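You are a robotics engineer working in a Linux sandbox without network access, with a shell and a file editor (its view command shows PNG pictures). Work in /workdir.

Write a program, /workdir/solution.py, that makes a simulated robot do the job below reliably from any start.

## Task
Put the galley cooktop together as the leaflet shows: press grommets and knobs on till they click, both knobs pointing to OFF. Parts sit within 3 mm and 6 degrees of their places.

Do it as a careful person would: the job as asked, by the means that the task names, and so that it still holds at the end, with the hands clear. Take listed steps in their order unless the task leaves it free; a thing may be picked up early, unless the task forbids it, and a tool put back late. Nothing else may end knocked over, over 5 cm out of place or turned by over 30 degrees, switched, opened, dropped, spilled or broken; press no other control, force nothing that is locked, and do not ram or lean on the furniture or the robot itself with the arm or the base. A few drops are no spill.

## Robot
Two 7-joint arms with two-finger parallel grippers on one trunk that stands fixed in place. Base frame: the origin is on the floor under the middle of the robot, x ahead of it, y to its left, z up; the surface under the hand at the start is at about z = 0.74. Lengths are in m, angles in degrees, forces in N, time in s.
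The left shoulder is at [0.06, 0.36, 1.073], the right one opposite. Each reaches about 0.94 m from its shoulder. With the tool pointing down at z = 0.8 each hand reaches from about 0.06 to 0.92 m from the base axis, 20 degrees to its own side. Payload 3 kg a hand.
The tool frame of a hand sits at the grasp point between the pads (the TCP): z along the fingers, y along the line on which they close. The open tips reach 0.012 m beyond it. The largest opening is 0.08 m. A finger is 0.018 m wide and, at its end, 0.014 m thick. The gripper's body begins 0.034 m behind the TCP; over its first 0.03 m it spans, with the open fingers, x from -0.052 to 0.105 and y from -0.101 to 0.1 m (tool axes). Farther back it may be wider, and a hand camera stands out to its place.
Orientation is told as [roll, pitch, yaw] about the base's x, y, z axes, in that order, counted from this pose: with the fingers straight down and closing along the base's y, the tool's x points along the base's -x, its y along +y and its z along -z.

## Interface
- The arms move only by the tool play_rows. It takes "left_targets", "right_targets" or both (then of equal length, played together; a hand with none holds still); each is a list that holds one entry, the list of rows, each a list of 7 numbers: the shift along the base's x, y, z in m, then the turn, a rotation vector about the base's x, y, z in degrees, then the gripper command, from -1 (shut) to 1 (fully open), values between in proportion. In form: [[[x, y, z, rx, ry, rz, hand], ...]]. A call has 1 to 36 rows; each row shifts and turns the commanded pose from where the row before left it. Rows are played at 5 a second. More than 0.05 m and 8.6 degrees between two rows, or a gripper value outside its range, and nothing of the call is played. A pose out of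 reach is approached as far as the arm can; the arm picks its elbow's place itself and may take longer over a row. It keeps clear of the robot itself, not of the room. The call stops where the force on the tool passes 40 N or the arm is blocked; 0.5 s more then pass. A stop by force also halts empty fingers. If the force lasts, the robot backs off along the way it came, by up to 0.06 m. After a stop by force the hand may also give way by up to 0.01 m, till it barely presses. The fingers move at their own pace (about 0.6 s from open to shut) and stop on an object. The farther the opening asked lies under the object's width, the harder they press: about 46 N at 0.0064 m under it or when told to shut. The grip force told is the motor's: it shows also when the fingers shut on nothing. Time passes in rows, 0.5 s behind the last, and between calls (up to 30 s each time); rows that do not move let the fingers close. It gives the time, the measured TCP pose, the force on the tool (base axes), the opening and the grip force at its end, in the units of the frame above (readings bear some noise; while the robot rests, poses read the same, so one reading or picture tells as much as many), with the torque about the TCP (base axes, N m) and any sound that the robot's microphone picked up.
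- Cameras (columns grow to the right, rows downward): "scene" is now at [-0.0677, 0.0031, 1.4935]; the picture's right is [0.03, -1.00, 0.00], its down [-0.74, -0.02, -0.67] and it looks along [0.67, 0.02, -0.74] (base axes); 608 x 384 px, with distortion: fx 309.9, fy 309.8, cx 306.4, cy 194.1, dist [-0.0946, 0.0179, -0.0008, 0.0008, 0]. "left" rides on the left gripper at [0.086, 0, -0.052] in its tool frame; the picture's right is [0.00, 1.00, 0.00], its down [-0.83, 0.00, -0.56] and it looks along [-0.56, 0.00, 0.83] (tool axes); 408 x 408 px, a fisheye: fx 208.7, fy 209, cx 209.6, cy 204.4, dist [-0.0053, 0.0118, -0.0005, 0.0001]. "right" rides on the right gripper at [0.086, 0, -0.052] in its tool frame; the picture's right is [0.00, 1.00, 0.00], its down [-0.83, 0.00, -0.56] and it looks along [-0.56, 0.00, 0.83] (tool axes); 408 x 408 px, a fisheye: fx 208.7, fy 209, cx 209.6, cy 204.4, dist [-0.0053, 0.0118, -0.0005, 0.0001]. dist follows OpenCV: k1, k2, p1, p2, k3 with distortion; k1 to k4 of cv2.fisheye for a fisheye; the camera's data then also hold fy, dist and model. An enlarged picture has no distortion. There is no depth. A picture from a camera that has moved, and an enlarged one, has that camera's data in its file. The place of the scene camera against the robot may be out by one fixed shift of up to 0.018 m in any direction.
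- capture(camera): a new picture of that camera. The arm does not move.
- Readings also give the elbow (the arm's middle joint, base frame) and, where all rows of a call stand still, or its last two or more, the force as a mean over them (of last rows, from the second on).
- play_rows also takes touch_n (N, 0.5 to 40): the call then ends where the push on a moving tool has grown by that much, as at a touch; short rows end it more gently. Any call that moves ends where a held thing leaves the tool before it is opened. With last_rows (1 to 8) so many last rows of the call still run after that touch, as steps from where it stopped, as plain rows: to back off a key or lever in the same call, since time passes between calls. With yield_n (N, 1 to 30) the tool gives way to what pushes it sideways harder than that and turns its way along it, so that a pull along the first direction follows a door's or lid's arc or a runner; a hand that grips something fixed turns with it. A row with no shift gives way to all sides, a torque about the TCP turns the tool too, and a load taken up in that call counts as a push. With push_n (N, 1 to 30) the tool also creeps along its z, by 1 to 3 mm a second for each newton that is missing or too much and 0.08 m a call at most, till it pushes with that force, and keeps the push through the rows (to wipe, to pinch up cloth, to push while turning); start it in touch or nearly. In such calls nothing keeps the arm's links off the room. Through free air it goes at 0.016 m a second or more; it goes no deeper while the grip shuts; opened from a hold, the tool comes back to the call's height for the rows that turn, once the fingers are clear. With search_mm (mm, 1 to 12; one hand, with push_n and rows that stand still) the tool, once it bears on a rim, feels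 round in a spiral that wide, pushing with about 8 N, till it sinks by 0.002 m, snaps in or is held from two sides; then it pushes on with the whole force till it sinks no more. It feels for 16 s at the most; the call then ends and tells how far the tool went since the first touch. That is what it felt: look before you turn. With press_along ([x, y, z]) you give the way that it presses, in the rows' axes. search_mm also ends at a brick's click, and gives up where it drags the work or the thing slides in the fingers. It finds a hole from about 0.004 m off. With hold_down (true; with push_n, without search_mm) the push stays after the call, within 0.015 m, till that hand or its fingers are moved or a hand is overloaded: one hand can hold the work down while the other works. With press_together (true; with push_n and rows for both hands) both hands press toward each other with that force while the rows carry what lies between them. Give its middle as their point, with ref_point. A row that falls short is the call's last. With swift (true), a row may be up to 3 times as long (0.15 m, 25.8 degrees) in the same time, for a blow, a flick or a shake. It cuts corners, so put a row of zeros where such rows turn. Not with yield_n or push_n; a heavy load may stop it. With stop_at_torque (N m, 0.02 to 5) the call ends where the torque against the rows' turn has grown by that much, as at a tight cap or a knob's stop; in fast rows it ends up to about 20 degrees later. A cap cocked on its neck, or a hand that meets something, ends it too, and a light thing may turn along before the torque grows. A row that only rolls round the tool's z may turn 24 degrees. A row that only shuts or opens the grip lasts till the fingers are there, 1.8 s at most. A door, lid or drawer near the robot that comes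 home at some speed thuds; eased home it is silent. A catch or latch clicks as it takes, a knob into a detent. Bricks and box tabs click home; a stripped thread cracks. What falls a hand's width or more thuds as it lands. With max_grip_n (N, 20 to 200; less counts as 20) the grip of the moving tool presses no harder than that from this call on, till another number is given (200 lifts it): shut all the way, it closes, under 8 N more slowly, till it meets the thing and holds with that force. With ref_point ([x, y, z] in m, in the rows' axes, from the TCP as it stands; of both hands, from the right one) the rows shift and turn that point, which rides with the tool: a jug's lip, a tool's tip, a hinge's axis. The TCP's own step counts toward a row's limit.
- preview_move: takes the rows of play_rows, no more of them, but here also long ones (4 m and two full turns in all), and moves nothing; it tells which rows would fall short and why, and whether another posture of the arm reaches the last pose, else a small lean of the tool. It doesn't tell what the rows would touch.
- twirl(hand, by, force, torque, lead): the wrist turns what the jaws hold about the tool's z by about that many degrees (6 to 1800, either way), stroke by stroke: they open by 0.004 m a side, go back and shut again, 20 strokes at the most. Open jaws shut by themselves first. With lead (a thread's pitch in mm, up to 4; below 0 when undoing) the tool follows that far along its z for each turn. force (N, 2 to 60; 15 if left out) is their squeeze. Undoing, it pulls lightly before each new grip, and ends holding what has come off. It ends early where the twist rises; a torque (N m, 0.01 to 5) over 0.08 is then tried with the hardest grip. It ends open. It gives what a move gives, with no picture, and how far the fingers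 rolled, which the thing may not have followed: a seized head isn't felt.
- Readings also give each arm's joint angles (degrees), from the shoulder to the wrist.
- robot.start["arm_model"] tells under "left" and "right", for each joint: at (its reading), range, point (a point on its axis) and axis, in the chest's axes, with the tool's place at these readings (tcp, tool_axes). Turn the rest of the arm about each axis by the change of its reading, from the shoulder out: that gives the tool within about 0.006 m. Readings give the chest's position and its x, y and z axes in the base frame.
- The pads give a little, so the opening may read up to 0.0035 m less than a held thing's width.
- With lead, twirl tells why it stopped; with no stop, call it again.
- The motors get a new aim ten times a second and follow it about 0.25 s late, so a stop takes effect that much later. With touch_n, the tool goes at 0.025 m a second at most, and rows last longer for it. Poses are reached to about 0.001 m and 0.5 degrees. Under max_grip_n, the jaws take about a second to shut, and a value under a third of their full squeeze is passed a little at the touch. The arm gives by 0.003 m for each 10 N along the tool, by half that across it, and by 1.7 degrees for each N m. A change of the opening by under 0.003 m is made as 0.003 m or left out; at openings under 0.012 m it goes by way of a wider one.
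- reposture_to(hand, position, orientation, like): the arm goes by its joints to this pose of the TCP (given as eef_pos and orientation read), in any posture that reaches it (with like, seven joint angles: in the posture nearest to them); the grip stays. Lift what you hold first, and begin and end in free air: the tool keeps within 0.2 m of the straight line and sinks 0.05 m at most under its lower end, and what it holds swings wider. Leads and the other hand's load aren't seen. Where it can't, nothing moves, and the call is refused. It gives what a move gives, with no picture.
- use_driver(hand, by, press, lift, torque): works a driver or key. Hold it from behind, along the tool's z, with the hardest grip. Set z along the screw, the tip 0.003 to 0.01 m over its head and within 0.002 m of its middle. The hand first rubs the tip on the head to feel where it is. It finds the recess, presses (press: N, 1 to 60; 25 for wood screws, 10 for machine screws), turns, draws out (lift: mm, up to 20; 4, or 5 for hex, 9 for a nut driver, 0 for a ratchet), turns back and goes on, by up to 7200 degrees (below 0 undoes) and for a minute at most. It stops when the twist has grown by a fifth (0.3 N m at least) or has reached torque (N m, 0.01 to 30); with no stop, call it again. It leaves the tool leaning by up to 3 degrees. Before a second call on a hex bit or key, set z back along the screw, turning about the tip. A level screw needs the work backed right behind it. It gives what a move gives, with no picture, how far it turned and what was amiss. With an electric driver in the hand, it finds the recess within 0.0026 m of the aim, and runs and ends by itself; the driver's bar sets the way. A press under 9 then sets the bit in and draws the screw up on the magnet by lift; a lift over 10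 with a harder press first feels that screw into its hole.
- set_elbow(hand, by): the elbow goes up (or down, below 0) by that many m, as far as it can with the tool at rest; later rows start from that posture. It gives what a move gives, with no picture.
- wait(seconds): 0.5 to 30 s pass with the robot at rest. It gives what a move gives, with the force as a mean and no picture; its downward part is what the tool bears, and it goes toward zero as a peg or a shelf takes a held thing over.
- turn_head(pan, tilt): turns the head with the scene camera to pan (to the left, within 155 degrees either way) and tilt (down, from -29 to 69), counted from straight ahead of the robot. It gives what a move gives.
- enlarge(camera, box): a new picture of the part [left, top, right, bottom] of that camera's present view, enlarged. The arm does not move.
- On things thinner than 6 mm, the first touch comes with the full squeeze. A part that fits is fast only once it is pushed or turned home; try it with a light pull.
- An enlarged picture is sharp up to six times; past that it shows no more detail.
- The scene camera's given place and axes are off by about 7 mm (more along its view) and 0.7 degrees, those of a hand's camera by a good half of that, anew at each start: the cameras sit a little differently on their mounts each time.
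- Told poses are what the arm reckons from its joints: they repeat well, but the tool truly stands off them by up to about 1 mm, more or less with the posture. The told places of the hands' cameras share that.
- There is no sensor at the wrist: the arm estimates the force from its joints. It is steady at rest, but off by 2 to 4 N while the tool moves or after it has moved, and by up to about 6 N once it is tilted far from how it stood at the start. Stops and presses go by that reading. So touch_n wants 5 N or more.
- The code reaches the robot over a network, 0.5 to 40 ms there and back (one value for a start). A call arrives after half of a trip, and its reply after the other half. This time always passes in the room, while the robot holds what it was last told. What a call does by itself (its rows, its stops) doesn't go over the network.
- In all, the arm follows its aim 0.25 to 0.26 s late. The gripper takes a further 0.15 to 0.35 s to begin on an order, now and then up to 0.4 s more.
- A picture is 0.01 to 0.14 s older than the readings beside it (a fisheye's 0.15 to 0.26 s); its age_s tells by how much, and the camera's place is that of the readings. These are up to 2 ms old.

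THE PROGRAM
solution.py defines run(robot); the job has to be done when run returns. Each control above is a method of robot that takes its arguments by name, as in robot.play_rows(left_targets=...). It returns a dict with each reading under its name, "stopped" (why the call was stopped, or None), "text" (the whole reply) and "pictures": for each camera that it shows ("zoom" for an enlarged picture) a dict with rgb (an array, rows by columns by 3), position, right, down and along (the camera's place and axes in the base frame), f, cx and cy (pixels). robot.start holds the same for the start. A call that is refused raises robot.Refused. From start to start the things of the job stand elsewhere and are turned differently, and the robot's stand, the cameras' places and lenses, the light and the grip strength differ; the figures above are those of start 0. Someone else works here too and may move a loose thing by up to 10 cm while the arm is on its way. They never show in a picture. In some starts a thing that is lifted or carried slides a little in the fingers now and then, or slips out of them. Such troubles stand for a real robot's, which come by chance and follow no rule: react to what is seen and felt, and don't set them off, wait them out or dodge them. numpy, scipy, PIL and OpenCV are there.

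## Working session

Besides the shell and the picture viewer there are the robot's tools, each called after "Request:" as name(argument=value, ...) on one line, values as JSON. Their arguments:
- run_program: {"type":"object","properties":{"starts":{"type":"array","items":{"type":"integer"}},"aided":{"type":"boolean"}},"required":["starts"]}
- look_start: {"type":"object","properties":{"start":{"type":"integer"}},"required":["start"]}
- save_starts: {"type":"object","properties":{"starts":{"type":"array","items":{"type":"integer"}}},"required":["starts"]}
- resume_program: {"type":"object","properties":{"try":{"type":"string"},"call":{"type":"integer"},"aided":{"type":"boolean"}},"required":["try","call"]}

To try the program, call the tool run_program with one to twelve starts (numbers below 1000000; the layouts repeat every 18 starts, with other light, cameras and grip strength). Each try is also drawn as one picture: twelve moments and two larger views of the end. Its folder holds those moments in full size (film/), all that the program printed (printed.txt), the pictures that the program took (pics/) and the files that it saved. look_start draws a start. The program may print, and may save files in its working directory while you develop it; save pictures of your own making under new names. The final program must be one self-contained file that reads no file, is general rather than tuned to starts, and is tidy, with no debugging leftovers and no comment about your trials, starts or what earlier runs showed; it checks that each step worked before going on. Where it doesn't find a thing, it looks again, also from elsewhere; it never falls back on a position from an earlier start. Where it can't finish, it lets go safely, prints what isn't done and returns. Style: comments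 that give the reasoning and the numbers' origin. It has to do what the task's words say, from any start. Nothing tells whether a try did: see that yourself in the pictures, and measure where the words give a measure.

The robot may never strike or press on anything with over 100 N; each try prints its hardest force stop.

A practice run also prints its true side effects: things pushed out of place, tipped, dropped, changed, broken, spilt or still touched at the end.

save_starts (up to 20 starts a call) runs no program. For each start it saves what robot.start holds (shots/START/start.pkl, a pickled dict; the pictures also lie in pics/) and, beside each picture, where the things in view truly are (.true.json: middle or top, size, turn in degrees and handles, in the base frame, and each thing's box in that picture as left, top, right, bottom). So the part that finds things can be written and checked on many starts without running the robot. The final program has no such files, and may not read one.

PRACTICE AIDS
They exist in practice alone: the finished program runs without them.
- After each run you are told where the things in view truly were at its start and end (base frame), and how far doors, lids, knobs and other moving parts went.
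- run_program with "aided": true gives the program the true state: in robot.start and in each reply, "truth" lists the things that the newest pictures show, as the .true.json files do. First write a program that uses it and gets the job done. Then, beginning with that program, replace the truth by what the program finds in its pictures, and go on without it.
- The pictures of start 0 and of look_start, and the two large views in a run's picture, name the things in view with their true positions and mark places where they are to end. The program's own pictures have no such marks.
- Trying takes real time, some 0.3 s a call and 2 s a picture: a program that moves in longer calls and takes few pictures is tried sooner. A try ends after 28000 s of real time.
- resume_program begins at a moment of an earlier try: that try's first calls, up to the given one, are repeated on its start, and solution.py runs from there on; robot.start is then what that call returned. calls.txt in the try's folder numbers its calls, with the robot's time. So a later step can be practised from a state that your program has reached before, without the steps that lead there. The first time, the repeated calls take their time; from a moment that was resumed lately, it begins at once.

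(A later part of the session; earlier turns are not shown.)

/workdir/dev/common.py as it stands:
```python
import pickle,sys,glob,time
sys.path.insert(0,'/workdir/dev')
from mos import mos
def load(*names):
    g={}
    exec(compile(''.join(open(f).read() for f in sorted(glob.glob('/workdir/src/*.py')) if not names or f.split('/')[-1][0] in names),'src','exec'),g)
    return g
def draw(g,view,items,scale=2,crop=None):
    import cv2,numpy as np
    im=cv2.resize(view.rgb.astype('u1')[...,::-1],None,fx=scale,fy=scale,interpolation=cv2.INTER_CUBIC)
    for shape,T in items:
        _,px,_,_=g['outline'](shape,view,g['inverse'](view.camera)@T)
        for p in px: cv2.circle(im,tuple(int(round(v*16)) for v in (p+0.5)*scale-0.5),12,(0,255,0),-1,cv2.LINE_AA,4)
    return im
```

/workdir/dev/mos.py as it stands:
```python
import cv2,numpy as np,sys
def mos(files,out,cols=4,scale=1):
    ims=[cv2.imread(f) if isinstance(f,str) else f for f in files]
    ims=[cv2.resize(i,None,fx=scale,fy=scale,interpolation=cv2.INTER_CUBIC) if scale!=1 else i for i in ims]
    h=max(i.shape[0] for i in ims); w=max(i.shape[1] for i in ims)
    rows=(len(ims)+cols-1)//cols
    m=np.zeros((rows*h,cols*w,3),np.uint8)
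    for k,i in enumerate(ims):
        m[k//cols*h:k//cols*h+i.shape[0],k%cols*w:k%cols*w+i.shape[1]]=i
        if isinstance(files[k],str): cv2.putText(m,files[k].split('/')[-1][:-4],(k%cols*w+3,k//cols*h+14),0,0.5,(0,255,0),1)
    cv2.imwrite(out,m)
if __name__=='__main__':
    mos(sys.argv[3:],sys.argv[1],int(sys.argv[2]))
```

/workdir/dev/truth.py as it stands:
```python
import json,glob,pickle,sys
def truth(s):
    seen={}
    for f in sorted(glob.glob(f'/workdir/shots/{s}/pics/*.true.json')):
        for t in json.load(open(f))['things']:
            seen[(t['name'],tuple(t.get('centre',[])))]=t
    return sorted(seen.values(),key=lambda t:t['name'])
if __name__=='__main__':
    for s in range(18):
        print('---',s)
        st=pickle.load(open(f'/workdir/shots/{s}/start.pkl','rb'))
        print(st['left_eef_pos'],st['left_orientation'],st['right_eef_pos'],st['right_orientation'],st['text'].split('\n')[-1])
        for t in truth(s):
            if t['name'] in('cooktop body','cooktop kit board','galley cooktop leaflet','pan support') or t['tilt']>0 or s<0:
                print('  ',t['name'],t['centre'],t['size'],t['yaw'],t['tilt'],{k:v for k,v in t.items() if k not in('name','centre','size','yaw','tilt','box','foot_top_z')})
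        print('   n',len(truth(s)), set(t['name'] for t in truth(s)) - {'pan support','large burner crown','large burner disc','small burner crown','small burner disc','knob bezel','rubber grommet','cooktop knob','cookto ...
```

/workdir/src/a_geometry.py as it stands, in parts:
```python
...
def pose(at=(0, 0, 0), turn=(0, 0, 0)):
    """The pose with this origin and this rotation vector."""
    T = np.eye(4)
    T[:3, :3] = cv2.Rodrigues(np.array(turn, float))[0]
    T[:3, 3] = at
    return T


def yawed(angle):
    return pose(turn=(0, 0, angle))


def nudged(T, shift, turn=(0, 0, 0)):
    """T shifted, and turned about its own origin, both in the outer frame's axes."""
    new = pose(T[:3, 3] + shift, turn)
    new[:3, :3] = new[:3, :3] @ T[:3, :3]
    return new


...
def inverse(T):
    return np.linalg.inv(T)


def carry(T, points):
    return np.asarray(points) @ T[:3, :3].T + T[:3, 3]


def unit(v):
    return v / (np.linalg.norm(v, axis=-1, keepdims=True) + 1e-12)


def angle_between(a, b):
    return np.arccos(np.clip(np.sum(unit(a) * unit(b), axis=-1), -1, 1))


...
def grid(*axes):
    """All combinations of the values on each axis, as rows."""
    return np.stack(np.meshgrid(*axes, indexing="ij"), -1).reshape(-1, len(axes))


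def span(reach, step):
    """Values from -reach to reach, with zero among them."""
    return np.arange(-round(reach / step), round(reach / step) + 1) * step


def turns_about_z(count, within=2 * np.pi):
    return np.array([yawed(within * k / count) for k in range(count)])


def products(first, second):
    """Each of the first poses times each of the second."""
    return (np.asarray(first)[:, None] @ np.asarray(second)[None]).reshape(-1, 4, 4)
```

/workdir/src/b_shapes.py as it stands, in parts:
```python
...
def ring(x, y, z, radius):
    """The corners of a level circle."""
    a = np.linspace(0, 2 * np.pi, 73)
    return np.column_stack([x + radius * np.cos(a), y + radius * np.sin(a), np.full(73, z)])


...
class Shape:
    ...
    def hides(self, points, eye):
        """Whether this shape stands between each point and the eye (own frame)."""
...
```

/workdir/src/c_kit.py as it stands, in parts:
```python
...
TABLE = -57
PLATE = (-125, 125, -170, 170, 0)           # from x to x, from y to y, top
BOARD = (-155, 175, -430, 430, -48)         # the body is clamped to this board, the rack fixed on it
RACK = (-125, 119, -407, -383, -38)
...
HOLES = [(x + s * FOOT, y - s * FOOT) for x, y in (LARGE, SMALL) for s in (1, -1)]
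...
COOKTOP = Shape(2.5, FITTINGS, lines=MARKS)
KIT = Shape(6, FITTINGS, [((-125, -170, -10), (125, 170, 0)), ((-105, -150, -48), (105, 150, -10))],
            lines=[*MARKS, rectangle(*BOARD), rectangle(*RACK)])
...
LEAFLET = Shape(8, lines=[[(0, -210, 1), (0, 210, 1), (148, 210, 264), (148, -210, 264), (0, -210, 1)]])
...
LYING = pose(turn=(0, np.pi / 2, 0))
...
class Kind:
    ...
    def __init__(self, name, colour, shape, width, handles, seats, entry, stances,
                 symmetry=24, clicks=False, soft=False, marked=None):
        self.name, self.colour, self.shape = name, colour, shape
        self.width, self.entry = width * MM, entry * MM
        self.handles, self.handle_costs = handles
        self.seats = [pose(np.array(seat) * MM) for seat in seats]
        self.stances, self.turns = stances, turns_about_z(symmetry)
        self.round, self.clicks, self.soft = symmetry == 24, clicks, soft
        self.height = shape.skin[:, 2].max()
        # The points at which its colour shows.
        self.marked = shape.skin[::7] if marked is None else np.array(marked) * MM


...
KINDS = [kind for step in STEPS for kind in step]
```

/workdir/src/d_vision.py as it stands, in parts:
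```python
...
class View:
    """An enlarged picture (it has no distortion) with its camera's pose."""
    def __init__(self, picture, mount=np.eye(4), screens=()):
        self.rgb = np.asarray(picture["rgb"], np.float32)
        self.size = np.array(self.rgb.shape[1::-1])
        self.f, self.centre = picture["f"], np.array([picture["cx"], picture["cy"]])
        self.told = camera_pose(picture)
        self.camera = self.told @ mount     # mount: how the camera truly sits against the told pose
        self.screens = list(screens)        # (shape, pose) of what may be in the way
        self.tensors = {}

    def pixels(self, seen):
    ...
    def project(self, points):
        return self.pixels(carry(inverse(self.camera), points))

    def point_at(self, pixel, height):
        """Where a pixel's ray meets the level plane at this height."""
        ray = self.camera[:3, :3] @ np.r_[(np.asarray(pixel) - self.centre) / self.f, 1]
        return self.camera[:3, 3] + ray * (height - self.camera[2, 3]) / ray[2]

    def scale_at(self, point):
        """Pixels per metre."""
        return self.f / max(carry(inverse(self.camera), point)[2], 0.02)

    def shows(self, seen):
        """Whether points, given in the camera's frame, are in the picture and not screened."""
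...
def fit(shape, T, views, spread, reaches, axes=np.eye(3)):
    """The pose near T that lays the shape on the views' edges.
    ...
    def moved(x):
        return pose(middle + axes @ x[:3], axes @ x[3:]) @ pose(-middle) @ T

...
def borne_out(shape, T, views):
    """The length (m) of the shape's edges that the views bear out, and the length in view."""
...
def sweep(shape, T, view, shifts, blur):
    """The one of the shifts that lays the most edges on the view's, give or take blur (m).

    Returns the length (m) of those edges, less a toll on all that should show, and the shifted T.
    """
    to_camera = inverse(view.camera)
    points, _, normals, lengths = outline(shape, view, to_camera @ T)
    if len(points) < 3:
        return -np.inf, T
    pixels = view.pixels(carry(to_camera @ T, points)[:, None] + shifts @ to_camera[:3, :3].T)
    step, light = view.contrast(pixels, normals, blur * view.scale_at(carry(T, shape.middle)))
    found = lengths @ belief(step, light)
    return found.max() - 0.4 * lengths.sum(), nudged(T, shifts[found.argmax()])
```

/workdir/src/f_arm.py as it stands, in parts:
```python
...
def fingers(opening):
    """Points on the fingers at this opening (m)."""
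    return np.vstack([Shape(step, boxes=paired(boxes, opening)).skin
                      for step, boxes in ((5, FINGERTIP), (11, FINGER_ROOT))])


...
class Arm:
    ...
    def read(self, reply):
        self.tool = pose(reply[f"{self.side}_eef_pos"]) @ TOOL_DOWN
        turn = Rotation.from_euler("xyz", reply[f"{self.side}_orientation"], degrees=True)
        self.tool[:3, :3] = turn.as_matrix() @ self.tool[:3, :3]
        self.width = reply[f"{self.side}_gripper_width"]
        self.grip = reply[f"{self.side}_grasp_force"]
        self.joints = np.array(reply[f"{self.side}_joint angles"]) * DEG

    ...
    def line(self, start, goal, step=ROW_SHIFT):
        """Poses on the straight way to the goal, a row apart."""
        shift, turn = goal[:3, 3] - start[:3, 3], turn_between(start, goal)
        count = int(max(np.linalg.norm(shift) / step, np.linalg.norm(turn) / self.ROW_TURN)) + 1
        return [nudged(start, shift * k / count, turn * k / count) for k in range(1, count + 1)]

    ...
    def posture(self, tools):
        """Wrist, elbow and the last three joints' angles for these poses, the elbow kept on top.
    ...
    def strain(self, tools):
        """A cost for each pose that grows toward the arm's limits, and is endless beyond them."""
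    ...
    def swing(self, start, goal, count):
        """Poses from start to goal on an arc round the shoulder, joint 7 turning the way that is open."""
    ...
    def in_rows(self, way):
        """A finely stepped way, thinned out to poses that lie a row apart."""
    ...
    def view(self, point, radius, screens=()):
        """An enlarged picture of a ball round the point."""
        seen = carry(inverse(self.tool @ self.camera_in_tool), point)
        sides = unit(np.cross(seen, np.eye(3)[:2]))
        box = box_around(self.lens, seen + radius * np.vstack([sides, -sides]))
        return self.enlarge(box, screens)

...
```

```bash
cd /workdir/src; cat > e_bench.py <<'EOF'
# ---------------------------------------------------------------------------
# What stands where
# ---------------------------------------------------------------------------

class Part:
    """One part as last seen. merit is how much edge (m) spoke for it."""

    def __init__(self, kind, T, merit=0.0):
        self.kind, self.T, self.merit = kind, T, merit
        self.seat = None                    # the number of its kind's seat, once it is checked there
        self.fast = False                   # whether it has clicked home
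        self.failures = 0

    @property
    def middle(self):
        return carry(self.T, self.kind.shape.middle)

    def overlaps(self, other):
        """Whether the two are so close that they must be one and the same thing."""
        sizes = [part.kind.shape.radius for part in (self, other)]
        if self.kind is other.kind or max(sizes) < 0.05:
            return np.linalg.norm(self.middle - other.middle) < 0.45 * sum(sizes)
        return False


class Bench:
    """The cooktop with its board, the leaflet and the parts, in the base frame."""

    def __init__(self):
        self.cooktop = self.leaflet = None
        self.parts = []

    def screens(self, without=None):
        return [(part.kind.shape, part.T) for part in self.parts if part is not without]

    def open_seats(self, kind):
        taken = [part.seat for part in self.parts if part.kind is kind]
        return [number for number in range(len(kind.seats)) if number not in taken]

    def loose(self, kinds):
        return [part for part in self.parts if part.kind in kinds and part.seat is None]


class Terrain:
    """The height of all that the hand must keep off, in 1 mm cells of the cooktop's frame."""

    CORNER, CELLS = np.array([-500, -850]), (1100, 1700)

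    def __init__(self, bench, parts):
        self.frame = inverse(bench.cooktop)
        # Beyond the area that is searched lie other things; they are taken to be 6 cm high.
        self.ground = np.full(self.CELLS, TABLE + 60, np.float32)
        for x0, x1, y0, y1, top in ((-500, 600, -640, 640, TABLE), BOARD, RACK, PLATE):
            (i0, j0), (i1, j1) = [(x0, y0), (x1, y1)] - self.CORNER
            self.ground[i0:i1, j0:j1] = top
        self.ground *= MM
        heights = self.ground.copy()
        things = [carry(bench.cooktop, COOKTOP.skin), *(carry(part.T, part.kind.shape.skin) for part in parts)]
        if bench.leaflet is not None:
            x, y = grid(np.arange(0, 200, 3), span(210, 3)).T
            things.append(carry(bench.leaflet, np.column_stack([x, y, np.minimum(8 + 1.8 * x, 270)]) * MM))
        points = carry(self.frame, np.vstack(things))
        np.maximum.at(heights, self.cells(points[:, 0], points[:, 1]), points[:, 2])
        # Widened by the berth that the fingers keep (2 mm), and the rest of the hand (9 mm).
        self.tight = cv2.dilate(heights, np.ones((5, 5), np.uint8))
        self.wide = cv2.dilate(heights, np.ones((19, 19), np.uint8))

    def cells(self, x, y):
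        return tuple(np.clip((v / MM - corner).astype(np.int32), 0, count - 1)
                     for v, corner, count in zip((x, y), self.CORNER, self.CELLS))

    def gaps(self, poses, points, heights):
        """For each pose, how far the lowest of the points riding on it stays over the heights."""
        local = (self.frame @ poses).astype(np.float32)
        points = np.column_stack([points, np.ones(len(points))]).astype(np.float32).T
        gaps = np.zeros(len(poses))
        for first in range(0, len(poses), 500):
            x, y, z = (local[first:first + 500, axis] @ points for axis in range(3))
            gaps[first:first + 500] = (z - heights[self.cells(x, y)]).min(1)
        return gaps

    def floor_under(self, point):
        """The base-frame height of the table, board, rack or plate under the point."""
        x, y, _ = carry(self.frame, point[None]).T
        return self.ground[self.cells(x, y)][0] - self.frame[2, 3]


# ---------------------------------------------------------------------------
# Finding things in pictures
# ---------------------------------------------------------------------------

def search_widely(shape, T, view, reach, degrees):
    """A level thing's pose, from a guess that may be off by reach (m) and by so many degrees."""
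    for step, turns in ((0.008, span(degrees, 2.5)), (0.002, span(1.5, 0.75))):
        shifts = grid(span(reach, step), span(reach, step), [0])
        _, T = max((sweep(shape, T @ yawed(turn * DEG), view, shifts, step / 2) for turn in turns),
                   key=lambda result: result[0])
        reach = step
    return T


def likeness(view, colour):
    """0 to 1 for each pixel: how well it has the colour. The ratios hold under all colour casts."""
    if colour not in view.maps:
        r, g, b = np.moveaxis(cv2.GaussianBlur(view.rgb, (0, 0), 1) + 6, -1, 0)
        if colour == "red":
            score = np.minimum((r / np.maximum(g, b) - 1.3) / 0.5, (2.1 - g / b) / 0.4)
        elif colour == "gold":
            score = np.minimum((g / b - 1.65) / 0.6, (1.9 - r / g) / 0.3)
        else:
            # Darker than what surrounds it, and grey: that leaves out shadows on the tan board.
            light = r + g + b
            around = cv2.morphologyEx(cv2.resize(light, None, fx=1 / 8, fy=1 / 8), cv2.MORPH_CLOSE,
                                      np.ones((31, 31), np.uint8))
            around = np.minimum(cv2.resize(around, light.shape[::-1]), np.percentile(light, 65))
            score = np.minimum((0.85 - light / around) / 0.4, (1.9 - r / b) / 0.5)
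        view.maps[colour] = np.clip(score, 0, 1)
    return view.maps[colour]


def judge(kind, T, view):
    """How well the view bears out a part at T: as a share, and as a length of edge (m)."""
    found, total = borne_out(kind.shape, T, [view])
    seen_as = inverse(view.camera) @ T
    seen = carry(seen_as, kind.marked)
    facing = ~kind.shape.hides(kind.marked, inverse(seen_as)[:3, 3])
    shown = facing & view.shows(seen)
    if shown.sum() < max(0.3 * facing.sum(), 1):
        return 0.0, 0.0
    columns, rows = view.pixels(seen[shown]).round().astype(int).T
    found *= min(0.4 + likeness(view, kind.colour)[rows, columns].mean(), 1)
    return found / (total + 1e-9), found - 0.3 * total


def recognise(kind, view, pixel, floor, reach, guess=None):
    """The best pose for a part that stands on the floor (a height) within reach (m) of a pixel.

    Returns (share, merit, pose), as judge() rates it.
    """
    detail = 1 / view.scale_at(view.point_at(pixel, floor))
    step = max(reach / 12, 1.5 * detail)
    shifts = grid(span(reach, step), span(reach, step), [0])
    tilt = 15 if kind.round or kind.clicks else 4
    spread = [6, 6, 6, tilt, tilt, 15]
    reaches = np.maximum(np.array([2, 1.5, 1.5, 1, 1, 0.6]) * max(step / MM, 1.2), 0.8)
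    best = (0.0, -np.inf, None)
    for stances in kind.stances if guess is None else [[guess], *kind.stances]:
        tries = []
        for stance in stances:
            T = pose(-stance[:3, :3] @ kind.shape.middle - stance[:3, 3]) @ stance
            middle = view.point_at(pixel, floor - carry(T, kind.shape.skin)[:, 2].min())
            tries.append(sweep(kind.shape, pose(middle) @ T, view, shifts, step / 2))
        for _, T in sorted(tries, key=lambda result: -result[0])[:3]:
            T = fit(kind.shape, T, [view], spread, reaches)
            best = max(best, (*judge(kind, T, view), T), key=lambda result: result[1])
        if best[0] > CERTAIN:
            break
    return best


CERTAIN, LIKELY = 0.72, 0.45                # shares of a part's edges; wrong guesses stay under 0.4


def squared_up(kind, T):
    """T with a round part's y axis level: the line across which a leaning part is best pinched."""
    if not kind.round:
        return T
    x, y, z = T[:3, 2]
    tilt, bearing = np.arctan2(np.hypot(x, y), z), np.arctan2(y, x)
    if np.hypot(x, y) < np.sin(5 * DEG):
        tilt, bearing = (0 if z > 0 else np.pi), 0
    return pose(carry(T, kind.shape.middle), (0, 0, bearing)) @ pose(turn=(0, tilt, 0)) @ pose(-kind.shape.middle)


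def grounded(kind, T, view, terrain):
    """T slid along the line of sight till the part rests: from afar its size tells little of depth."""
    ray = unit(T[:3, 3] - view.camera[:3, 3])
    slides = span(0.02, 0.001)
    poses = np.array([nudged(T, ray * slide) for slide in slides])
    return poses[np.argmin((terrain.gaps(poses, kind.shape.skin, terrain.ground) / 0.0015) ** 2
                           + (slides / 0.008) ** 2)]


def silhouette(view, points, border):
    """A mask of the convex outline round the points, with a border in pixels."""
    mask = np.zeros(view.size[::-1], np.uint8)
    hull = cv2.convexHull(np.clip(view.project(points), -5000, 5000).astype(np.int32))
    cv2.fillConvexPoly(mask, hull, 1)
    cv2.polylines(mask, [hull], True, 1, 2 * int(border) + 1)
    return mask > 0


def spot_parts(view, bench, terrain):
    """All parts in a view but those seated: each patch of a part's colour is tried as each such kind."""
    table = terrain.floor_under(carry(bench.cooktop, (0, 0.6, 0)))
    per_mm = view.scale_at(view.point_at(view.size / 2, table)) * MM
    # The area searched: the board, and as far round it as things may lie or be moved.
    x, y = np.meshgrid(*map(np.arange, view.size))
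    x, y, _ = np.moveaxis(carry(terrain.frame, view.point_at(np.dstack([x, y]), table)), -1, 0)
    unexplained = (x > -0.185) & (x < 0.3) & (abs(y) < 0.62)
    for part in bench.parts:
        if part.seat is not None and part.kind.shape.lathes:
            unexplained &= ~silhouette(view, carry(part.T, part.kind.shape.skin), 3 * per_mm)
    if bench.leaflet is not None:
        unexplained &= ~silhouette(view, carry(bench.leaflet, LEAFLET.points), 4 * per_mm)

    parts = []
    # Colour, whether solid or of wire, and the least patch (mm2): the knob's stripe has 35.
    for colour, solid, least in (("red", True, 14), ("gold", True, 300), ("dark", True, 250), ("dark", False, 600)):
        mask = (likeness(view, colour) > 0.5) & unexplained
        if colour != "red" and solid:
            disc = cv2.getStructuringElement(cv2.MORPH_ELLIPSE, (int(8 * per_mm) | 1,) * 2)
            mask = cv2.morphologyEx(mask.astype(np.uint8), cv2.MORPH_OPEN, disc) > 0
        kinds = [kind for kind in KINDS if kind.colour == colour and bool(kind.shape.lathes) == solid]
        for _ in range(12):
            labels, count = ndimage.label(mask & unexplained)
            areas = np.bincount(labels.ravel())[1:] / per_mm ** 2
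            if not count or areas.max() < least:
                break
            patch = labels == areas.argmax() + 1
            pixels = np.argwhere(patch)[:, ::-1]
            part = None
            if solid or min(cv2.minAreaRect(pixels.astype(np.float32))[1]) > 30 * per_mm:
                part = explain_patch(kinds, view, pixels.mean(0), bench, terrain)
            if part is None or any(part.overlaps(other) for other in parts):
                mask &= ~patch
                continue
            parts.append(part)
            unexplained &= ~silhouette(view, carry(part.T, part.kind.shape.skin), 3 * per_mm)
            if unexplained[patch].mean() > 0.9:
                mask &= ~patch
    return parts


def explain_patch(kinds, view, pixel, bench, terrain):
    """The part that best explains a patch of colour, if any does."""
    plate = bench.cooktop[2, 3]
    floor = plate
    if terrain.floor_under(view.point_at(pixel, plate + 0.005)) < plate - 0.001:
        floor = plate + (BOARD[-1] - 3) * MM
    best = None
    for kind in kinds:
        share, merit, T = recognise(kind, view, pixel, floor, min(0.9 * kind.shape.radius, 0.07))
        if share > LIKELY and (best is None or merit > best.merit):
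            best = Part(kind, squared_up(kind, grounded(kind, T, view, terrain)), merit)
    return best


EOF
python - <<'EOF'
s=open('d_vision.py').read()
s=s.replace("        self.tensors = {}\n","        self.tensors, self.maps = {}, {}    # worked out when first needed\n")
s=s.replace('''    def point_at(self, pixel, height):
        """Where a pixel's ray meets the level plane at this height."""
        ray = self.camera[:3, :3] @ np.r_[(np.asarray(pixel) - self.centre) / self.f, 1]
        return self.camera[:3, 3] + ray * (height - self.camera[2, 3]) / ray[2]
''','''    def point_at(self, pixels, height):
        """Where the pixels' rays meet the level plane at this height."""
        rays = (pixels - self.centre) / self.f @ self.camera[:3, :2].T + self.camera[:3, 2]
        return self.camera[:3, 3] + rays * (height - self.camera[2, 3]) / np.minimum(rays[..., 2:], -1e-3)
''')
s=s.replace('''    pixels = view.pixels(carry(to_camera @ T, points)[:, None] + shifts @ to_camera[:3, :3].T)
''','''    every = len(points) // 120 + 1          # some hundred points tell enough
    points, normals, lengths = points[::every], normals[::every], lengths[::every] * every
    pixels = view.pixels(carry(to_camera @ T, points)[:, None] + shifts @ to_camera[:3, :3].T)
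''')
open('d_vision.py','w').write(s)
EOF
cat > g_plan.py <<'EOF'
# ---------------------------------------------------------------------------
# Planning: which hand holds a part how, and where it takes it
# ---------------------------------------------------------------------------

STANDOFF = 0.03                             # the hand looks from this far before it takes a part
BERTH = 0.005                               # the open pads' distance from the part
HOVER = 0.014                               # a carried part waits this far over its place's entry


def approach(tool):
    """The way out of a grasp: as nearly up as the open fingers can slide along the part."""
    closing = tool[..., :3, 1]
    return unit(UP - closing[..., 2:] * closing)


def pose_costs(arm, tools, terrain, tips):
    """What speaks against each pose of the tool; endless if it is out of reach or touches anything.

    tips are the points on the fingers.
    """
    costs = np.full(len(tools), np.inf)
    alive = np.flatnonzero((tools[:, 2, 2] < -np.cos(65 * DEG)) & (abs(tools[:, 2, 1]) < np.sin(32 * DEG)))
    if len(alive):
        costs[alive] = arm.strain(tools[alive]) + 8 * tools[alive, 2, 1] ** 2
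    # Points, the heights they keep over, the least gap and the gap that is ample.
    for points, heights, least, ample in ((tips, terrain.tight, 0.0004, 0.002), (BULK, terrain.wide, 0.003, 0.012)):
        alive = np.flatnonzero(np.isfinite(costs))
        gaps = terrain.gaps(tools[alive], points, heights)
        costs[alive] += np.where(gaps < least, np.inf, 1.5 * np.maximum((ample - gaps) / (ample - least), 0))
    alive = np.flatnonzero(np.isfinite(costs))
    if len(alive):
        # The wrist is a ball of 65 mm; its lowest point and a ring round it stand for it.
        wrists = np.tile(np.eye(4), (len(alive), 1, 1))
        wrists[:, :3, 3] = arm.posture(tools[alive])[0]
        ball = np.vstack([ring(0, 0, -0.04, 0.055)[::6], (0, 0, -0.068)])
        costs[alive[terrain.gaps(wrists, ball, terrain.wide) < 0.012]] = np.inf
    return costs


def finger_sweep(kind):
    """Points on the fingers from holding this kind to standing open round it."""
    return np.vstack([fingers(kind.width), fingers(kind.width + 2 * BERTH)])


def grasps(arm, part, terrain):
    """For each of the kind's handles the best pose to take the part by it, and its cost."""
    kind = part.kind
    tools = products(part.T @ kind.turns, kind.handles)
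    costs = pose_costs(arm, tools, terrain, finger_sweep(kind))
    alive = np.flatnonzero(np.isfinite(costs))
    before = tools[alive].copy()
    before[:, :3, 3] += approach(before) * 0.012
    costs[alive[terrain.gaps(before, finger_sweep(kind), terrain.tight) < 0.0004]] = np.inf
    # The camera should have a clear view of the part from where the hand waits.
    before[:, :3, 3] += approach(before) * (STANDOFF - 0.012)
    sight = np.linspace(CAMERA_IN_TOOL, (0, 0, 0.005 + STANDOFF), 25)[:-3]
    costs[alive] += 2.0 * (terrain.gaps(before, sight, terrain.tight) < 0)
    # A hand that is already there had best stay as it is.
    if np.linalg.norm(arm.tool[:3, 3] - part.middle) < 0.1:
        costs += 1.5 * np.sqrt(np.maximum(3 - np.sum(tools[:, :3, :3] * arm.tool[:3, :3], axis=(1, 2)), 0))
    costs = costs.reshape(len(kind.turns), -1) + kind.handle_costs
    best = costs.argmin(0), np.arange(len(kind.handles))
    return tools.reshape(len(kind.turns), -1, 4, 4)[best], costs[best]


class Goal:
    """A place for a part: a seat, or a spot to rest it on. All of poses will do for it."""

    def __init__(self, poses, cost=0.0, seat=None):
        self.poses, self.cost, self.seat = poses, cost, seat


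def seat_goals(bench, kind):
    return [Goal(bench.cooktop @ kind.seats[number] @ kind.turns, seat=number) for number in bench.open_seats(kind)]


def rest_goals(bench, kind, terrain, stance, near):
    """Flat, free spots of the plate and the board, for the part in this stance; nearest first."""
    skin = carry(stance, kind.shape.skin)
    stance = pose((*-carry(stance, kind.shape.middle)[:2], 0.0005 - skin[:, 2].min())) @ stance
    radius = np.linalg.norm(carry(stance, kind.shape.skin)[:, :2], axis=1).max() + 0.012
    patch = np.vstack([ring(0, 0, 0, r)[::3] for r in np.linspace(0, radius, int(radius / 0.004) + 1)])
    spots = []
    for x, y in grid(span(0.15, 0.03), span(0.42, 0.03)):
        cells = terrain.cells(x + patch[:, 0], y + patch[:, 1])
        floor = terrain.ground[cells].min()
        if terrain.tight[cells].max() < floor + 0.001 \
                and np.linalg.norm(np.array(HOLES) * MM - (x, y), axis=1).min() > radius + 0.006:
            spots.append(bench.cooktop @ pose((x, y, floor)))
    spots.sort(key=lambda spot: np.linalg.norm((spot[:3, 3] - near)[:2]))
    turns = turns_about_z(12) if kind.symmetry > 1 else kind.turns
    return [Goal(spot @ turns @ stance, 3 * np.linalg.norm((spot[:3, 3] - near)[:2])) for spot in spots]


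def placings(arm, kind, handles, goal, terrain):
    """For each handle the best of the goal's poses for the part, and its cost."""
    tools = products(goal.poses, handles)
    costs = pose_costs(arm, tools, terrain, finger_sweep(kind)) + goal.cost
    if goal.seat is not None:
        # A camera that is tipped down toward the plate can't tell where a seat is.
        costs += 30 * np.minimum(tools[:, 2, 0], 0) ** 2
    costs = costs.reshape(len(goal.poses), -1)
    return goal.poses[costs.argmin(0)], costs.min(0)


class Plan:
    """The arm takes the part with its tool at grasp and brings the part to target, a pose of the goal."""

    def __init__(self, cost, arm, grasp, handle, goal, target):
        self.cost, self.arm, self.grasp, self.handle = cost, arm, grasp, handle
        self.goal, self.target = goal, target


def plans_to(goals, arms, part, terrain):
    """The best plan for each goal and arm that has one, best first."""
    kind, plans = part.kind, []
    for arm in arms:
        tools, costs = grasps(arm, part, terrain)
        usable = np.argsort(costs)[:min(np.isfinite(costs).sum(), 600)]
        for goal in goals if len(usable) else ():
            targets, more = placings(arm, kind, kind.handles[usable], goal, terrain)
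            k = np.argmin(costs[usable] + more)
            if np.isfinite(more[k]):
                plans.append(Plan(costs[usable[k]] + more[k], arm, tools[usable[k]], kind.handles[usable[k]],
                                  goal, targets[k]))
    return sorted(plans, key=lambda plan: plan.cost)


def plan_for(part, arms, bench):
    """The next move that brings this part nearer to a seat, or None.

    Where no hand can take it there at once, it is rested on the way: for the other hand, or
    to be turned. A hand that leans one way as it takes a grommet and the other way as it sets
    it down turns it by a quarter; so one on its head is laid down, one on its side stood up.
    """
    kind = part.kind
    terrain = Terrain(bench, [other for other in bench.parts if other is not part])
    seats = seat_goals(bench, kind)
    plans = plans_to(seats, arms, part, terrain)
    if plans:
        return plans[0]
    stance = LYING if part.T[2, 2] < -0.5 else np.eye(4)
    rests = rest_goals(bench, kind, terrain, stance, carry(bench.cooktop, (-0.06, 0, 0)))
    for first in range(0, len(rests), 20):
        for plan in plans_to(rests[first:first + 20], arms, part, terrain)[:4]:
            onward = seats if stance is not LYING else rest_goals(bench, kind, terrain, np.eye(4), plan.target[:3, 3])[:12]
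            if plans_to(onward, arms, Part(kind, plan.target), terrain):
                return plan
    return None


def route(arm, goal, terrain, load):
    """Poses that take the tool to the goal just over all that is on the way.

    The hand keeps low, so that a part that slips doesn't fall far. load: points that ride on the tool.
    """
    way = arm.swing(arm.tool, goal, 80)
    if terrain is None:
        return arm.in_rows(way)
    run = np.r_[0, np.cumsum(np.linalg.norm(np.diff(way[:, :2, 3], axis=0), axis=1)
                             + 0.1 * np.linalg.norm(np.diff(way[:, :3, 1], axis=0), axis=1))]
    points = np.vstack([BULK, fingers(arm.width), fingers(arm.opening), load])
    # A short hop needs no more berth than the poses at its ends have.
    gaps = terrain.gaps(way, points, terrain.wide if run[-1] > 0.02 else terrain.tight)
    needed = way[:, 2, 3] + (0.012 if run[-1] > 0.02 else 0.003) - gaps
    # The arm rounds corners off, so it rises early and sinks late, on a slope of 1.
    distance = abs(run[:, None] - run)
    way[:, 2, 3] = np.maximum(way[:, 2, 3], np.max(needed - np.maximum(distance - 0.025, 0), axis=1))
    up = [*arm.line(arm.tool, way[0]), way[0]] if way[0, 2, 3] > arm.tool[2, 3] + 0.002 else []
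    down = [way[-1], *arm.line(way[-1], goal, 0.025)] if way[-1, 2, 3] > goal[2, 3] + 0.0005 else []
    return [*up, *arm.in_rows(way), *down]


EOF
sed -i 's/self.stances, self.turns = stances, turns_about_z(symmetry)/self.stances, self.symmetry, self.turns = stances, symmetry, turns_about_z(symmetry)/' c_kit.py
cat > ../dev/survey0.py <<'EOF'
from common import *
g=load(); globals().update(g)
from truth import truth
np.set_printoptions(suppress=True,precision=1,linewidth=200)
NAME={'rubber grommet':'grommet','knob bezel':'bezel','cooktop knob':'knob'}
ims=[]
for s in map(int,sys.argv[1:]):
    D=pickle.load(open(f'../runs/007_start{s}/data.pkl','rb')); tr=truth(s); B=[t for t in tr if t['name']=='cooktop body'][0]['centre']
    tr={(t['name'],tuple(t['centre'])):t for L in D['truth'] for t in L}.values()
    b=Bench(); b.cooktop=T0=pose((B[0],B[1],.797)); v=View(D['body']); t0=time.time()
    T=search_widely(KIT,T0,v,.04,3); T=fit(KIT,T,[v],[20,20,20,1,1,1],[8,8,6,5,4,3,2,2,1.5,1,1]); m=inverse(v.told)@T0@inverse(T)@v.told
    v=View(D['leaf'],m); L=search_widely(LEAFLET,T0@pose((.25,0,-.057)),v,.12,15); b.leaflet=fit(LEAFLET,L,[v],[5,5,.1,.01,.01,2],[4,3,2]); print(s,'leaflet',borne_out(LEAFLET,b.leaflet,[v]),time.time()-t0)
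    terrain=Terrain(b,[])
    for i,p in enumerate(D['tiles']):
        v=View(p,m,[(KIT,T0)]); t0=time.time(); P=spot_parts(v,b,terrain); print(' tile',i,round(time.time()-t0,1),'s')
        for q in P:
            t=min(tr,key=lambda t:np.linalg.norm(q.middle-t['centre'])); ok=NAME.get(t['name'],t['name'])==q.kind.name
            print('    ',q.kind.name,'' if ok else 'WRONG',(q.middle-t['centre'])*1000,'tilt',round(angle_between(q.T[:3,2],UP)/DEG),t['tilt'],'merit',round(q.merit*1000),'share %.2f'%judge(q.kind,fit(q.kind.shape,q.T,[v],[3,3,3,5,5,5],[2,1,1]),v)[0])
        ims.append(draw(g,v,[(q.kind.shape,q.T) for q in P],1))
mos(ims,'m.png',3)
EOF
cd ../dev; python survey0.py 1 17
```

```text
1 leaflet (np.float64(1.1940472353945784), np.float64(1.437010043962104)) 0.36159825325012207
 tile 0 7.6 s
     grommet  [ 0.2 -0.  -0.1] tilt 0 0 merit 62 share 0.67
     grommet  [ 0.1  0.1 -0.3] tilt 0 0 merit 69 share 0.74
     grommet  [-4.5  2.8  6.6] tilt 78 77 merit 53 share 0.64
     knob  [0.1 0.5 1.1] tilt 29 29 merit 126 share 0.64
     knob  [-0.1  0.3  0.3] tilt 2 0 merit 120 share 0.63
     small burner crown  [0.2 0.  0.3] tilt 0 0 merit 117 share 0.60
     bezel  [ 0.2 -0.  -0.1] tilt 0 0 merit 190 share 0.77
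     bezel WRONG [ 4.1 -1.6 -2.6] tilt 0 0 merit 118 share 0.60
     small burner disc WRONG [-25.    1.8   5.5] tilt 31 0 merit 36 share 0.50
 tile 1 2.3 s
     grommet  [-0.1  0.2  0.3] tilt 0 0 merit 41 share 0.78
     small burner disc WRONG [-31.1  56.   20.7] tilt 60 0 merit 33 share 0.51
 tile 2 1.0 s
     pan support  [-1.  -1.3  0.9] tilt 0 0 merit 295 share 0.54
 tile 3 5.0 s
     grommet  [-4.2  2.3  5.8] tilt 77 77 merit 61 share 0.68
     grommet  [-0.   0.2 -0.1] tilt 0 0 merit 73 share 0.77
     large burner crown  [0.1 0.7 0.6] tilt 0 0 merit 155 share 0.60
     small burner crown  [0.2 0.2 0.5] tilt 0 0 merit 110 share 0.58
     large burner disc  [0.1 0.1 0.5] tilt 0 0 merit 126 share 0.78
     bezel WRONG [ 4.  -1.7 -2.6] tilt 0 0 merit 106 share 0.57
     bezel WRONG [  67.9 -223.5    3. ] tilt 56 0 merit 57 share 0.55
     bezel  [-0.2  0.2  0.3] tilt 0 0 merit 103 share 0.79
     bezel WRONG [ 103.9 -223.4    3. ] tilt 56 0 merit 54 share 0.54
 tile 4 3.2 s
     large burner disc WRONG [192.1 166.2  53.5] tilt 0 19 merit 29 share 0.48
     small burner disc WRONG [118.5 117.9  46.2] tilt 0 0 merit 20 share 0.49
     large burner disc WRONG [  3.7 -45.1   1.3] tilt 55 0 merit 21 share 0.00
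 tile 5 1.9 s
     bezel WRONG [40.6 54.9 -4.8] tilt 45 0 merit 43 share 0.48
     pan support  [-1.8 -1.3  1. ] tilt 0 0 merit 605 share 0.82
17 leaflet (np.float64(1.212723684786403), np.float64(1.4380418737504819)) 0.33014941215515137
 tile 0 6.9 s
     grommet  [-3.8  3.1  7.5] tilt 0 0 merit 78 share 0.74
     grommet  [-0.1  0.   0. ] tilt 0 0 merit 75 share 0.76
     grommet  [-1.4  0.1  1.1] tilt 84 90 merit 37 share 0.54
     knob  [-0.4  0.3  0.9] tilt 3 0 merit 121 share 0.63
     small burner crown  [ 0.1 -0.   0.6] tilt 0 0 merit 132 share 0.63
     bezel  [-0.2  0.  -0. ] tilt 21 21 merit 160 share 0.74
     bezel WRONG [ 3.7 -2.  -2.2] tilt 0 0 merit 117 share 0.59
     small burner disc WRONG [-2.7  4.7  4.9] tilt 22 17 merit 38 share 0.50
     large burner disc WRONG [-69.2 137.6  10.6] tilt 20 0 merit 17 share 0.46
 tile 1 1.6 s
     knob  [-0.6 -0.2  1.5] tilt 24 22 merit 124 share 0.63
 tile 2 1.6 s
     large burner disc WRONG [ 40.9 114.9  27.7] tilt 37 22 merit 25 share 0.45
     pan support  [-1.1 -1.5  1.3] tilt 0 0 merit 552 share 0.75
 tile 3 5.7 s
     grommet  [-0.3  0.1  0.1] tilt 0 0 merit 69 share 0.76
     grommet  [-1.  -0.2  0.5] tilt 85 90 merit 39 share 0.56
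     grommet  [ 0.2 -0.1 -0.2] tilt 0 0 merit 75 share 0.79
     small burner crown  [-0.2  0.1  0.9] tilt 0 0 merit 116 share 0.58
     large burner crown  [-1.4  0.2  1.2] tilt 27 27 merit 115 share 0.57
     large burner disc  [1.  0.  0.2] tilt 0 0 merit 59 share 0.83
     bezel WRONG [ 3.7 -2.  -2.3] tilt 0 0 merit 112 share 0.57
     bezel WRONG [ 110.5 -163.7    2.3] tilt 54 0 merit 54 share 0.54
 tile 4 3.8 s
     large burner disc  [ 1.1 -0.2 -0.2] tilt 0 0 merit 80 share 0.81
 tile 5 1.2 s
     pan support  [-1.6 -1.3  1.1] tilt 0 0 merit 672 share 0.88
     pan support  [-1.  -1.4  1.2] tilt 0 0 merit 365 share 0.81
```

```bash
cd /workdir; wc -l src/*.py dev/*.py; cat src/a_geometry.py src/b_shapes.py
```

```text
   87 src/a_geometry.py
  120 src/b_shapes.py
  143 src/c_kit.py
  189 src/d_vision.py
  248 src/e_bench.py
  224 src/f_arm.py
  173 src/g_plan.py
   14 dev/common.py
   47 dev/dims.py
   40 dev/explib.py
   20 dev/he.py
   19 dev/hm.py
   29 dev/kit.py
   13 dev/mos.py
   12 dev/o.py
   36 dev/pads.py
   38 dev/pads2.py
   39 dev/parts.py
   20 dev/survey0.py
   16 dev/truth.py
 1527 total
import cv2
import numpy as np
from scipy import ndimage
from scipy.spatial.transform import Rotation

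MM = 0.001
DEG = np.pi / 180
UP = np.array([0.0, 0.0, 1.0])


# ---------------------------------------------------------------------------
# Poses: 4 x 4 matrices, lengths in m, angles in radians
# ---------------------------------------------------------------------------

def pose(at=(0, 0, 0), turn=(0, 0, 0)):
    """The pose with this origin and this rotation vector."""
    T = np.eye(4)
    T[:3, :3] = cv2.Rodrigues(np.array(turn, float))[0]
    T[:3, 3] = at
    return T


def yawed(angle):
    return pose(turn=(0, 0, angle))


def nudged(T, shift, turn=(0, 0, 0)):
    """T shifted, and turned about its own origin, both in the outer frame's axes."""
    new = pose(T[:3, 3] + shift, turn)
    new[:3, :3] = new[:3, :3] @ T[:3, :3]
    return new


def raised(T, height):
    return pose(UP * height) @ T


def inverse(T):
    return np.linalg.inv(T)


def carry(T, points):
    return np.asarray(points) @ T[:3, :3].T + T[:3, 3]


def unit(v):
    return v / (np.linalg.norm(v, axis=-1, keepdims=True) + 1e-12)


def angle_between(a, b):
    return np.arccos(np.clip(np.sum(unit(a) * unit(b), axis=-1), -1, 1))


def turn_between(A, B):
    """The rotation vector, in the outer frame's axes, that turns A into B."""
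    return Rotation.from_matrix(B[:3, :3] @ A[:3, :3].T).as_rotvec()


def lean_of(axis):
    """The shortest rotation vector that takes the vertical to this axis."""
    side = np.cross(UP, axis) + [1e-9, 0, 0]
    return unit(side) * angle_between(UP, axis)


def wrapped(angle):
    return (angle + np.pi) % (2 * np.pi) - np.pi


def grid(*axes):
    """All combinations of the values on each axis, as rows."""
    return np.stack(np.meshgrid(*axes, indexing="ij"), -1).reshape(-1, len(axes))


def span(reach, step):
    """Values from -reach to reach, with zero among them."""
    return np.arange(-round(reach / step), round(reach / step) + 1) * step


def turns_about_z(count, within=2 * np.pi):
    return np.array([yawed(within * k / count) for k in range(count)])


def products(first, second):
    """Each of the first poses times each of the second."""
    return (np.asarray(first)[:, None] @ np.asarray(second)[None]).reshape(-1, 4, 4)


# ---------------------------------------------------------------------------
# Shapes: the edges that a camera sees of a thing
# ---------------------------------------------------------------------------

def ring(x, y, z, radius):
    """The corners of a level circle."""
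    a = np.linspace(0, 2 * np.pi, 73)
    return np.column_stack([x + radius * np.cos(a), y + radius * np.sin(a), np.full(73, z)])


def rectangle(x0, x1, y0, y1, z):
    return np.array([(x0, y0, z), (x1, y0, z), (x1, y1, z), (x0, y1, z), (x0, y0, z)], float)


def along_line(corners, step):
    """Evenly spaced points on a polyline, with its direction at each."""
    corners = np.asarray(corners, float)
    legs = np.diff(corners, axis=0)
    run = np.r_[0, np.cumsum(np.linalg.norm(legs, axis=1))]
    count = max(int(round(run[-1] / step)), 1)
    s = (np.arange(count) + 0.5) * run[-1] / count
    leg = np.clip(np.searchsorted(run, s) - 1, 0, len(legs) - 1)
    ways = unit(legs)[leg]
    return corners[leg] + ways * (s - run[leg])[:, None], ways


class Shape:
    """A thing made of turned pieces, boxes and round wires, all given in mm.

    lathes: (x, y, outer, bore), with both profiles as (z, radius) pairs from below.
    boxes:  (low corner, high corner); their edges count only if given as lines too.
    wires:  (start, end, radius).
    lines:  polylines that show as edges.
    """

    def __init__(self, step, lathes=(), boxes=(), wires=(), lines=()):
        self.step = step * MM
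        self.lathes = [(np.array([x, y]) * MM, np.array(outer, float) * MM,
                        np.array(bore or [(0, 0)], float) * MM) for x, y, outer, bore in lathes]
        self.boxes = [np.array(box, float) * MM for box in boxes]
        self.wires = [(*along_line(np.array([a, b]) * MM, self.step), radius * MM)
                      for a, b, radius in wires]
        curves = [np.array(line, float) * MM for line in lines]
        for middle, outer, bore in self.lathes:
            curves += [ring(*middle, z, radius) for z, radius in (*outer, *bore) if radius > 0]
        samples = [along_line(curve, self.step) for curve in curves]
        self.points = np.vstack([p for p, _ in samples] or [np.zeros((0, 3))])
        self.ways = np.vstack([w for _, w in samples] or [np.zeros((0, 3))])
        self.skin = self.surface()
        cloud = np.vstack([self.points, self.skin])
        self.middle = (cloud.min(0) + cloud.max(0)) / 2
        self.radius = np.linalg.norm(cloud - self.middle, axis=1).max()

    def surface(self):
        """Points all over the outside, a step apart; bores count as filled."""
        points = [np.zeros((0, 3))]
        for middle, outer, _ in self.lathes:
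            profile = np.vstack([(outer[0, 0], 0), outer, (outer[-1, 0], 0)])
            for z, radius in (*along_line(profile, self.step)[0], *outer):
                points.append(along_line(ring(*middle, z, radius + 1e-5), self.step)[0])
        for low, high in self.boxes:
            cells = grid(*(np.linspace(a, b, int((b - a) / self.step) + 2) for a, b in zip(low, high)))
            points.append(cells[((cells == low) | (cells == high)).any(1)])
        for p, _, radius in self.wires:
            points += [p + radius * way for way in (*np.eye(3), *-np.eye(3))]
        return np.vstack(points)

    def hides(self, points, eye):
        """Whether this shape stands between each point and the eye (own frame)."""
        slack = 0.25 * MM                   # so that an edge doesn't hide itself
        rays = unit(eye - points)
        hidden = np.zeros(len(points), bool)
        for low, high in self.boxes:
            a, b = (np.array([low + slack, high - slack])[:, None] - points) / (rays + 1e-12)
            enter, leave = np.minimum(a, b).max(1), np.maximum(a, b).min(1)
            hidden |= leave > np.maximum(enter, 0)
        for middle, outer, bore in self.lathes:
            # Follow each ray through the slab that the turned piece lies in.
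            a, b = (outer[[0, -1], :1] - points[:, 2]) / (rays[:, 2] + 1e-12)
            nearest = np.sum((np.r_[middle, outer[:, 0].mean()] - points) * rays, axis=1)
            size = np.hypot(outer[:, 1].max(), np.ptp(outer[:, 0]) / 2)
            enter = np.maximum(np.maximum(np.minimum(a, b), nearest - size), 0)
            leave = np.minimum(np.maximum(a, b), nearest + size)
            t = enter[:, None] + (leave - enter)[:, None] * np.linspace(0.03, 0.97, 14)
            q = points[:, None] + t[..., None] * rays[:, None]
            r, z = np.hypot(q[..., 0] - middle[0], q[..., 1] - middle[1]), q[..., 2]
            inside = enter[:, None] < leave[:, None]
            for level in (z - slack, z + slack):
                hollow = np.interp(level, *bore.T, left=0, right=0)
                inside = inside & (r < np.interp(level, *outer.T, left=0, right=0) - slack) \
                    & ((hollow == 0) | (r > hollow + slack))
            hidden |= inside.any(1)
        return hidden

    def edges(self, eye):
        """Points and directions of the edges and outlines seen from the eye (own frame)."""
        points, ways = [self.points], [self.ways]
        for middle, outer, _ in self.lathes:
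            offset = eye[:2] - middle
            for (z0, r0), (z1, r1) in zip(outer, outer[1:]):
                if z1 - z0 < 2 * MM:
                    continue
                # The outline of a cone lies where its tangent plane holds the eye.
                cosine = (r0 + (r1 - r0) * (eye[2] - z0) / (z1 - z0)) / (np.hypot(*offset) + 1e-9)
                for side in (-1, 1) if abs(cosine) < 1 else ():
                    a = np.arctan2(offset[1], offset[0]) + side * np.arccos(cosine)
                    spoke = np.array([np.cos(a), np.sin(a)])
                    p, w = along_line([(*(middle + r0 * spoke), z0), (*(middle + r1 * spoke), z1)],
                                      self.step)
                    points.append(p)
                    ways.append(w)
        for p, w, radius in self.wires:
            side = unit(np.cross(w, eye - p)) * radius
            points += [p + side, p - side]
            ways += [w, w]
        points, ways = np.vstack(points), np.vstack(ways)
        seen = ~self.hides(points, eye)
        return points[seen], ways[seen]
```

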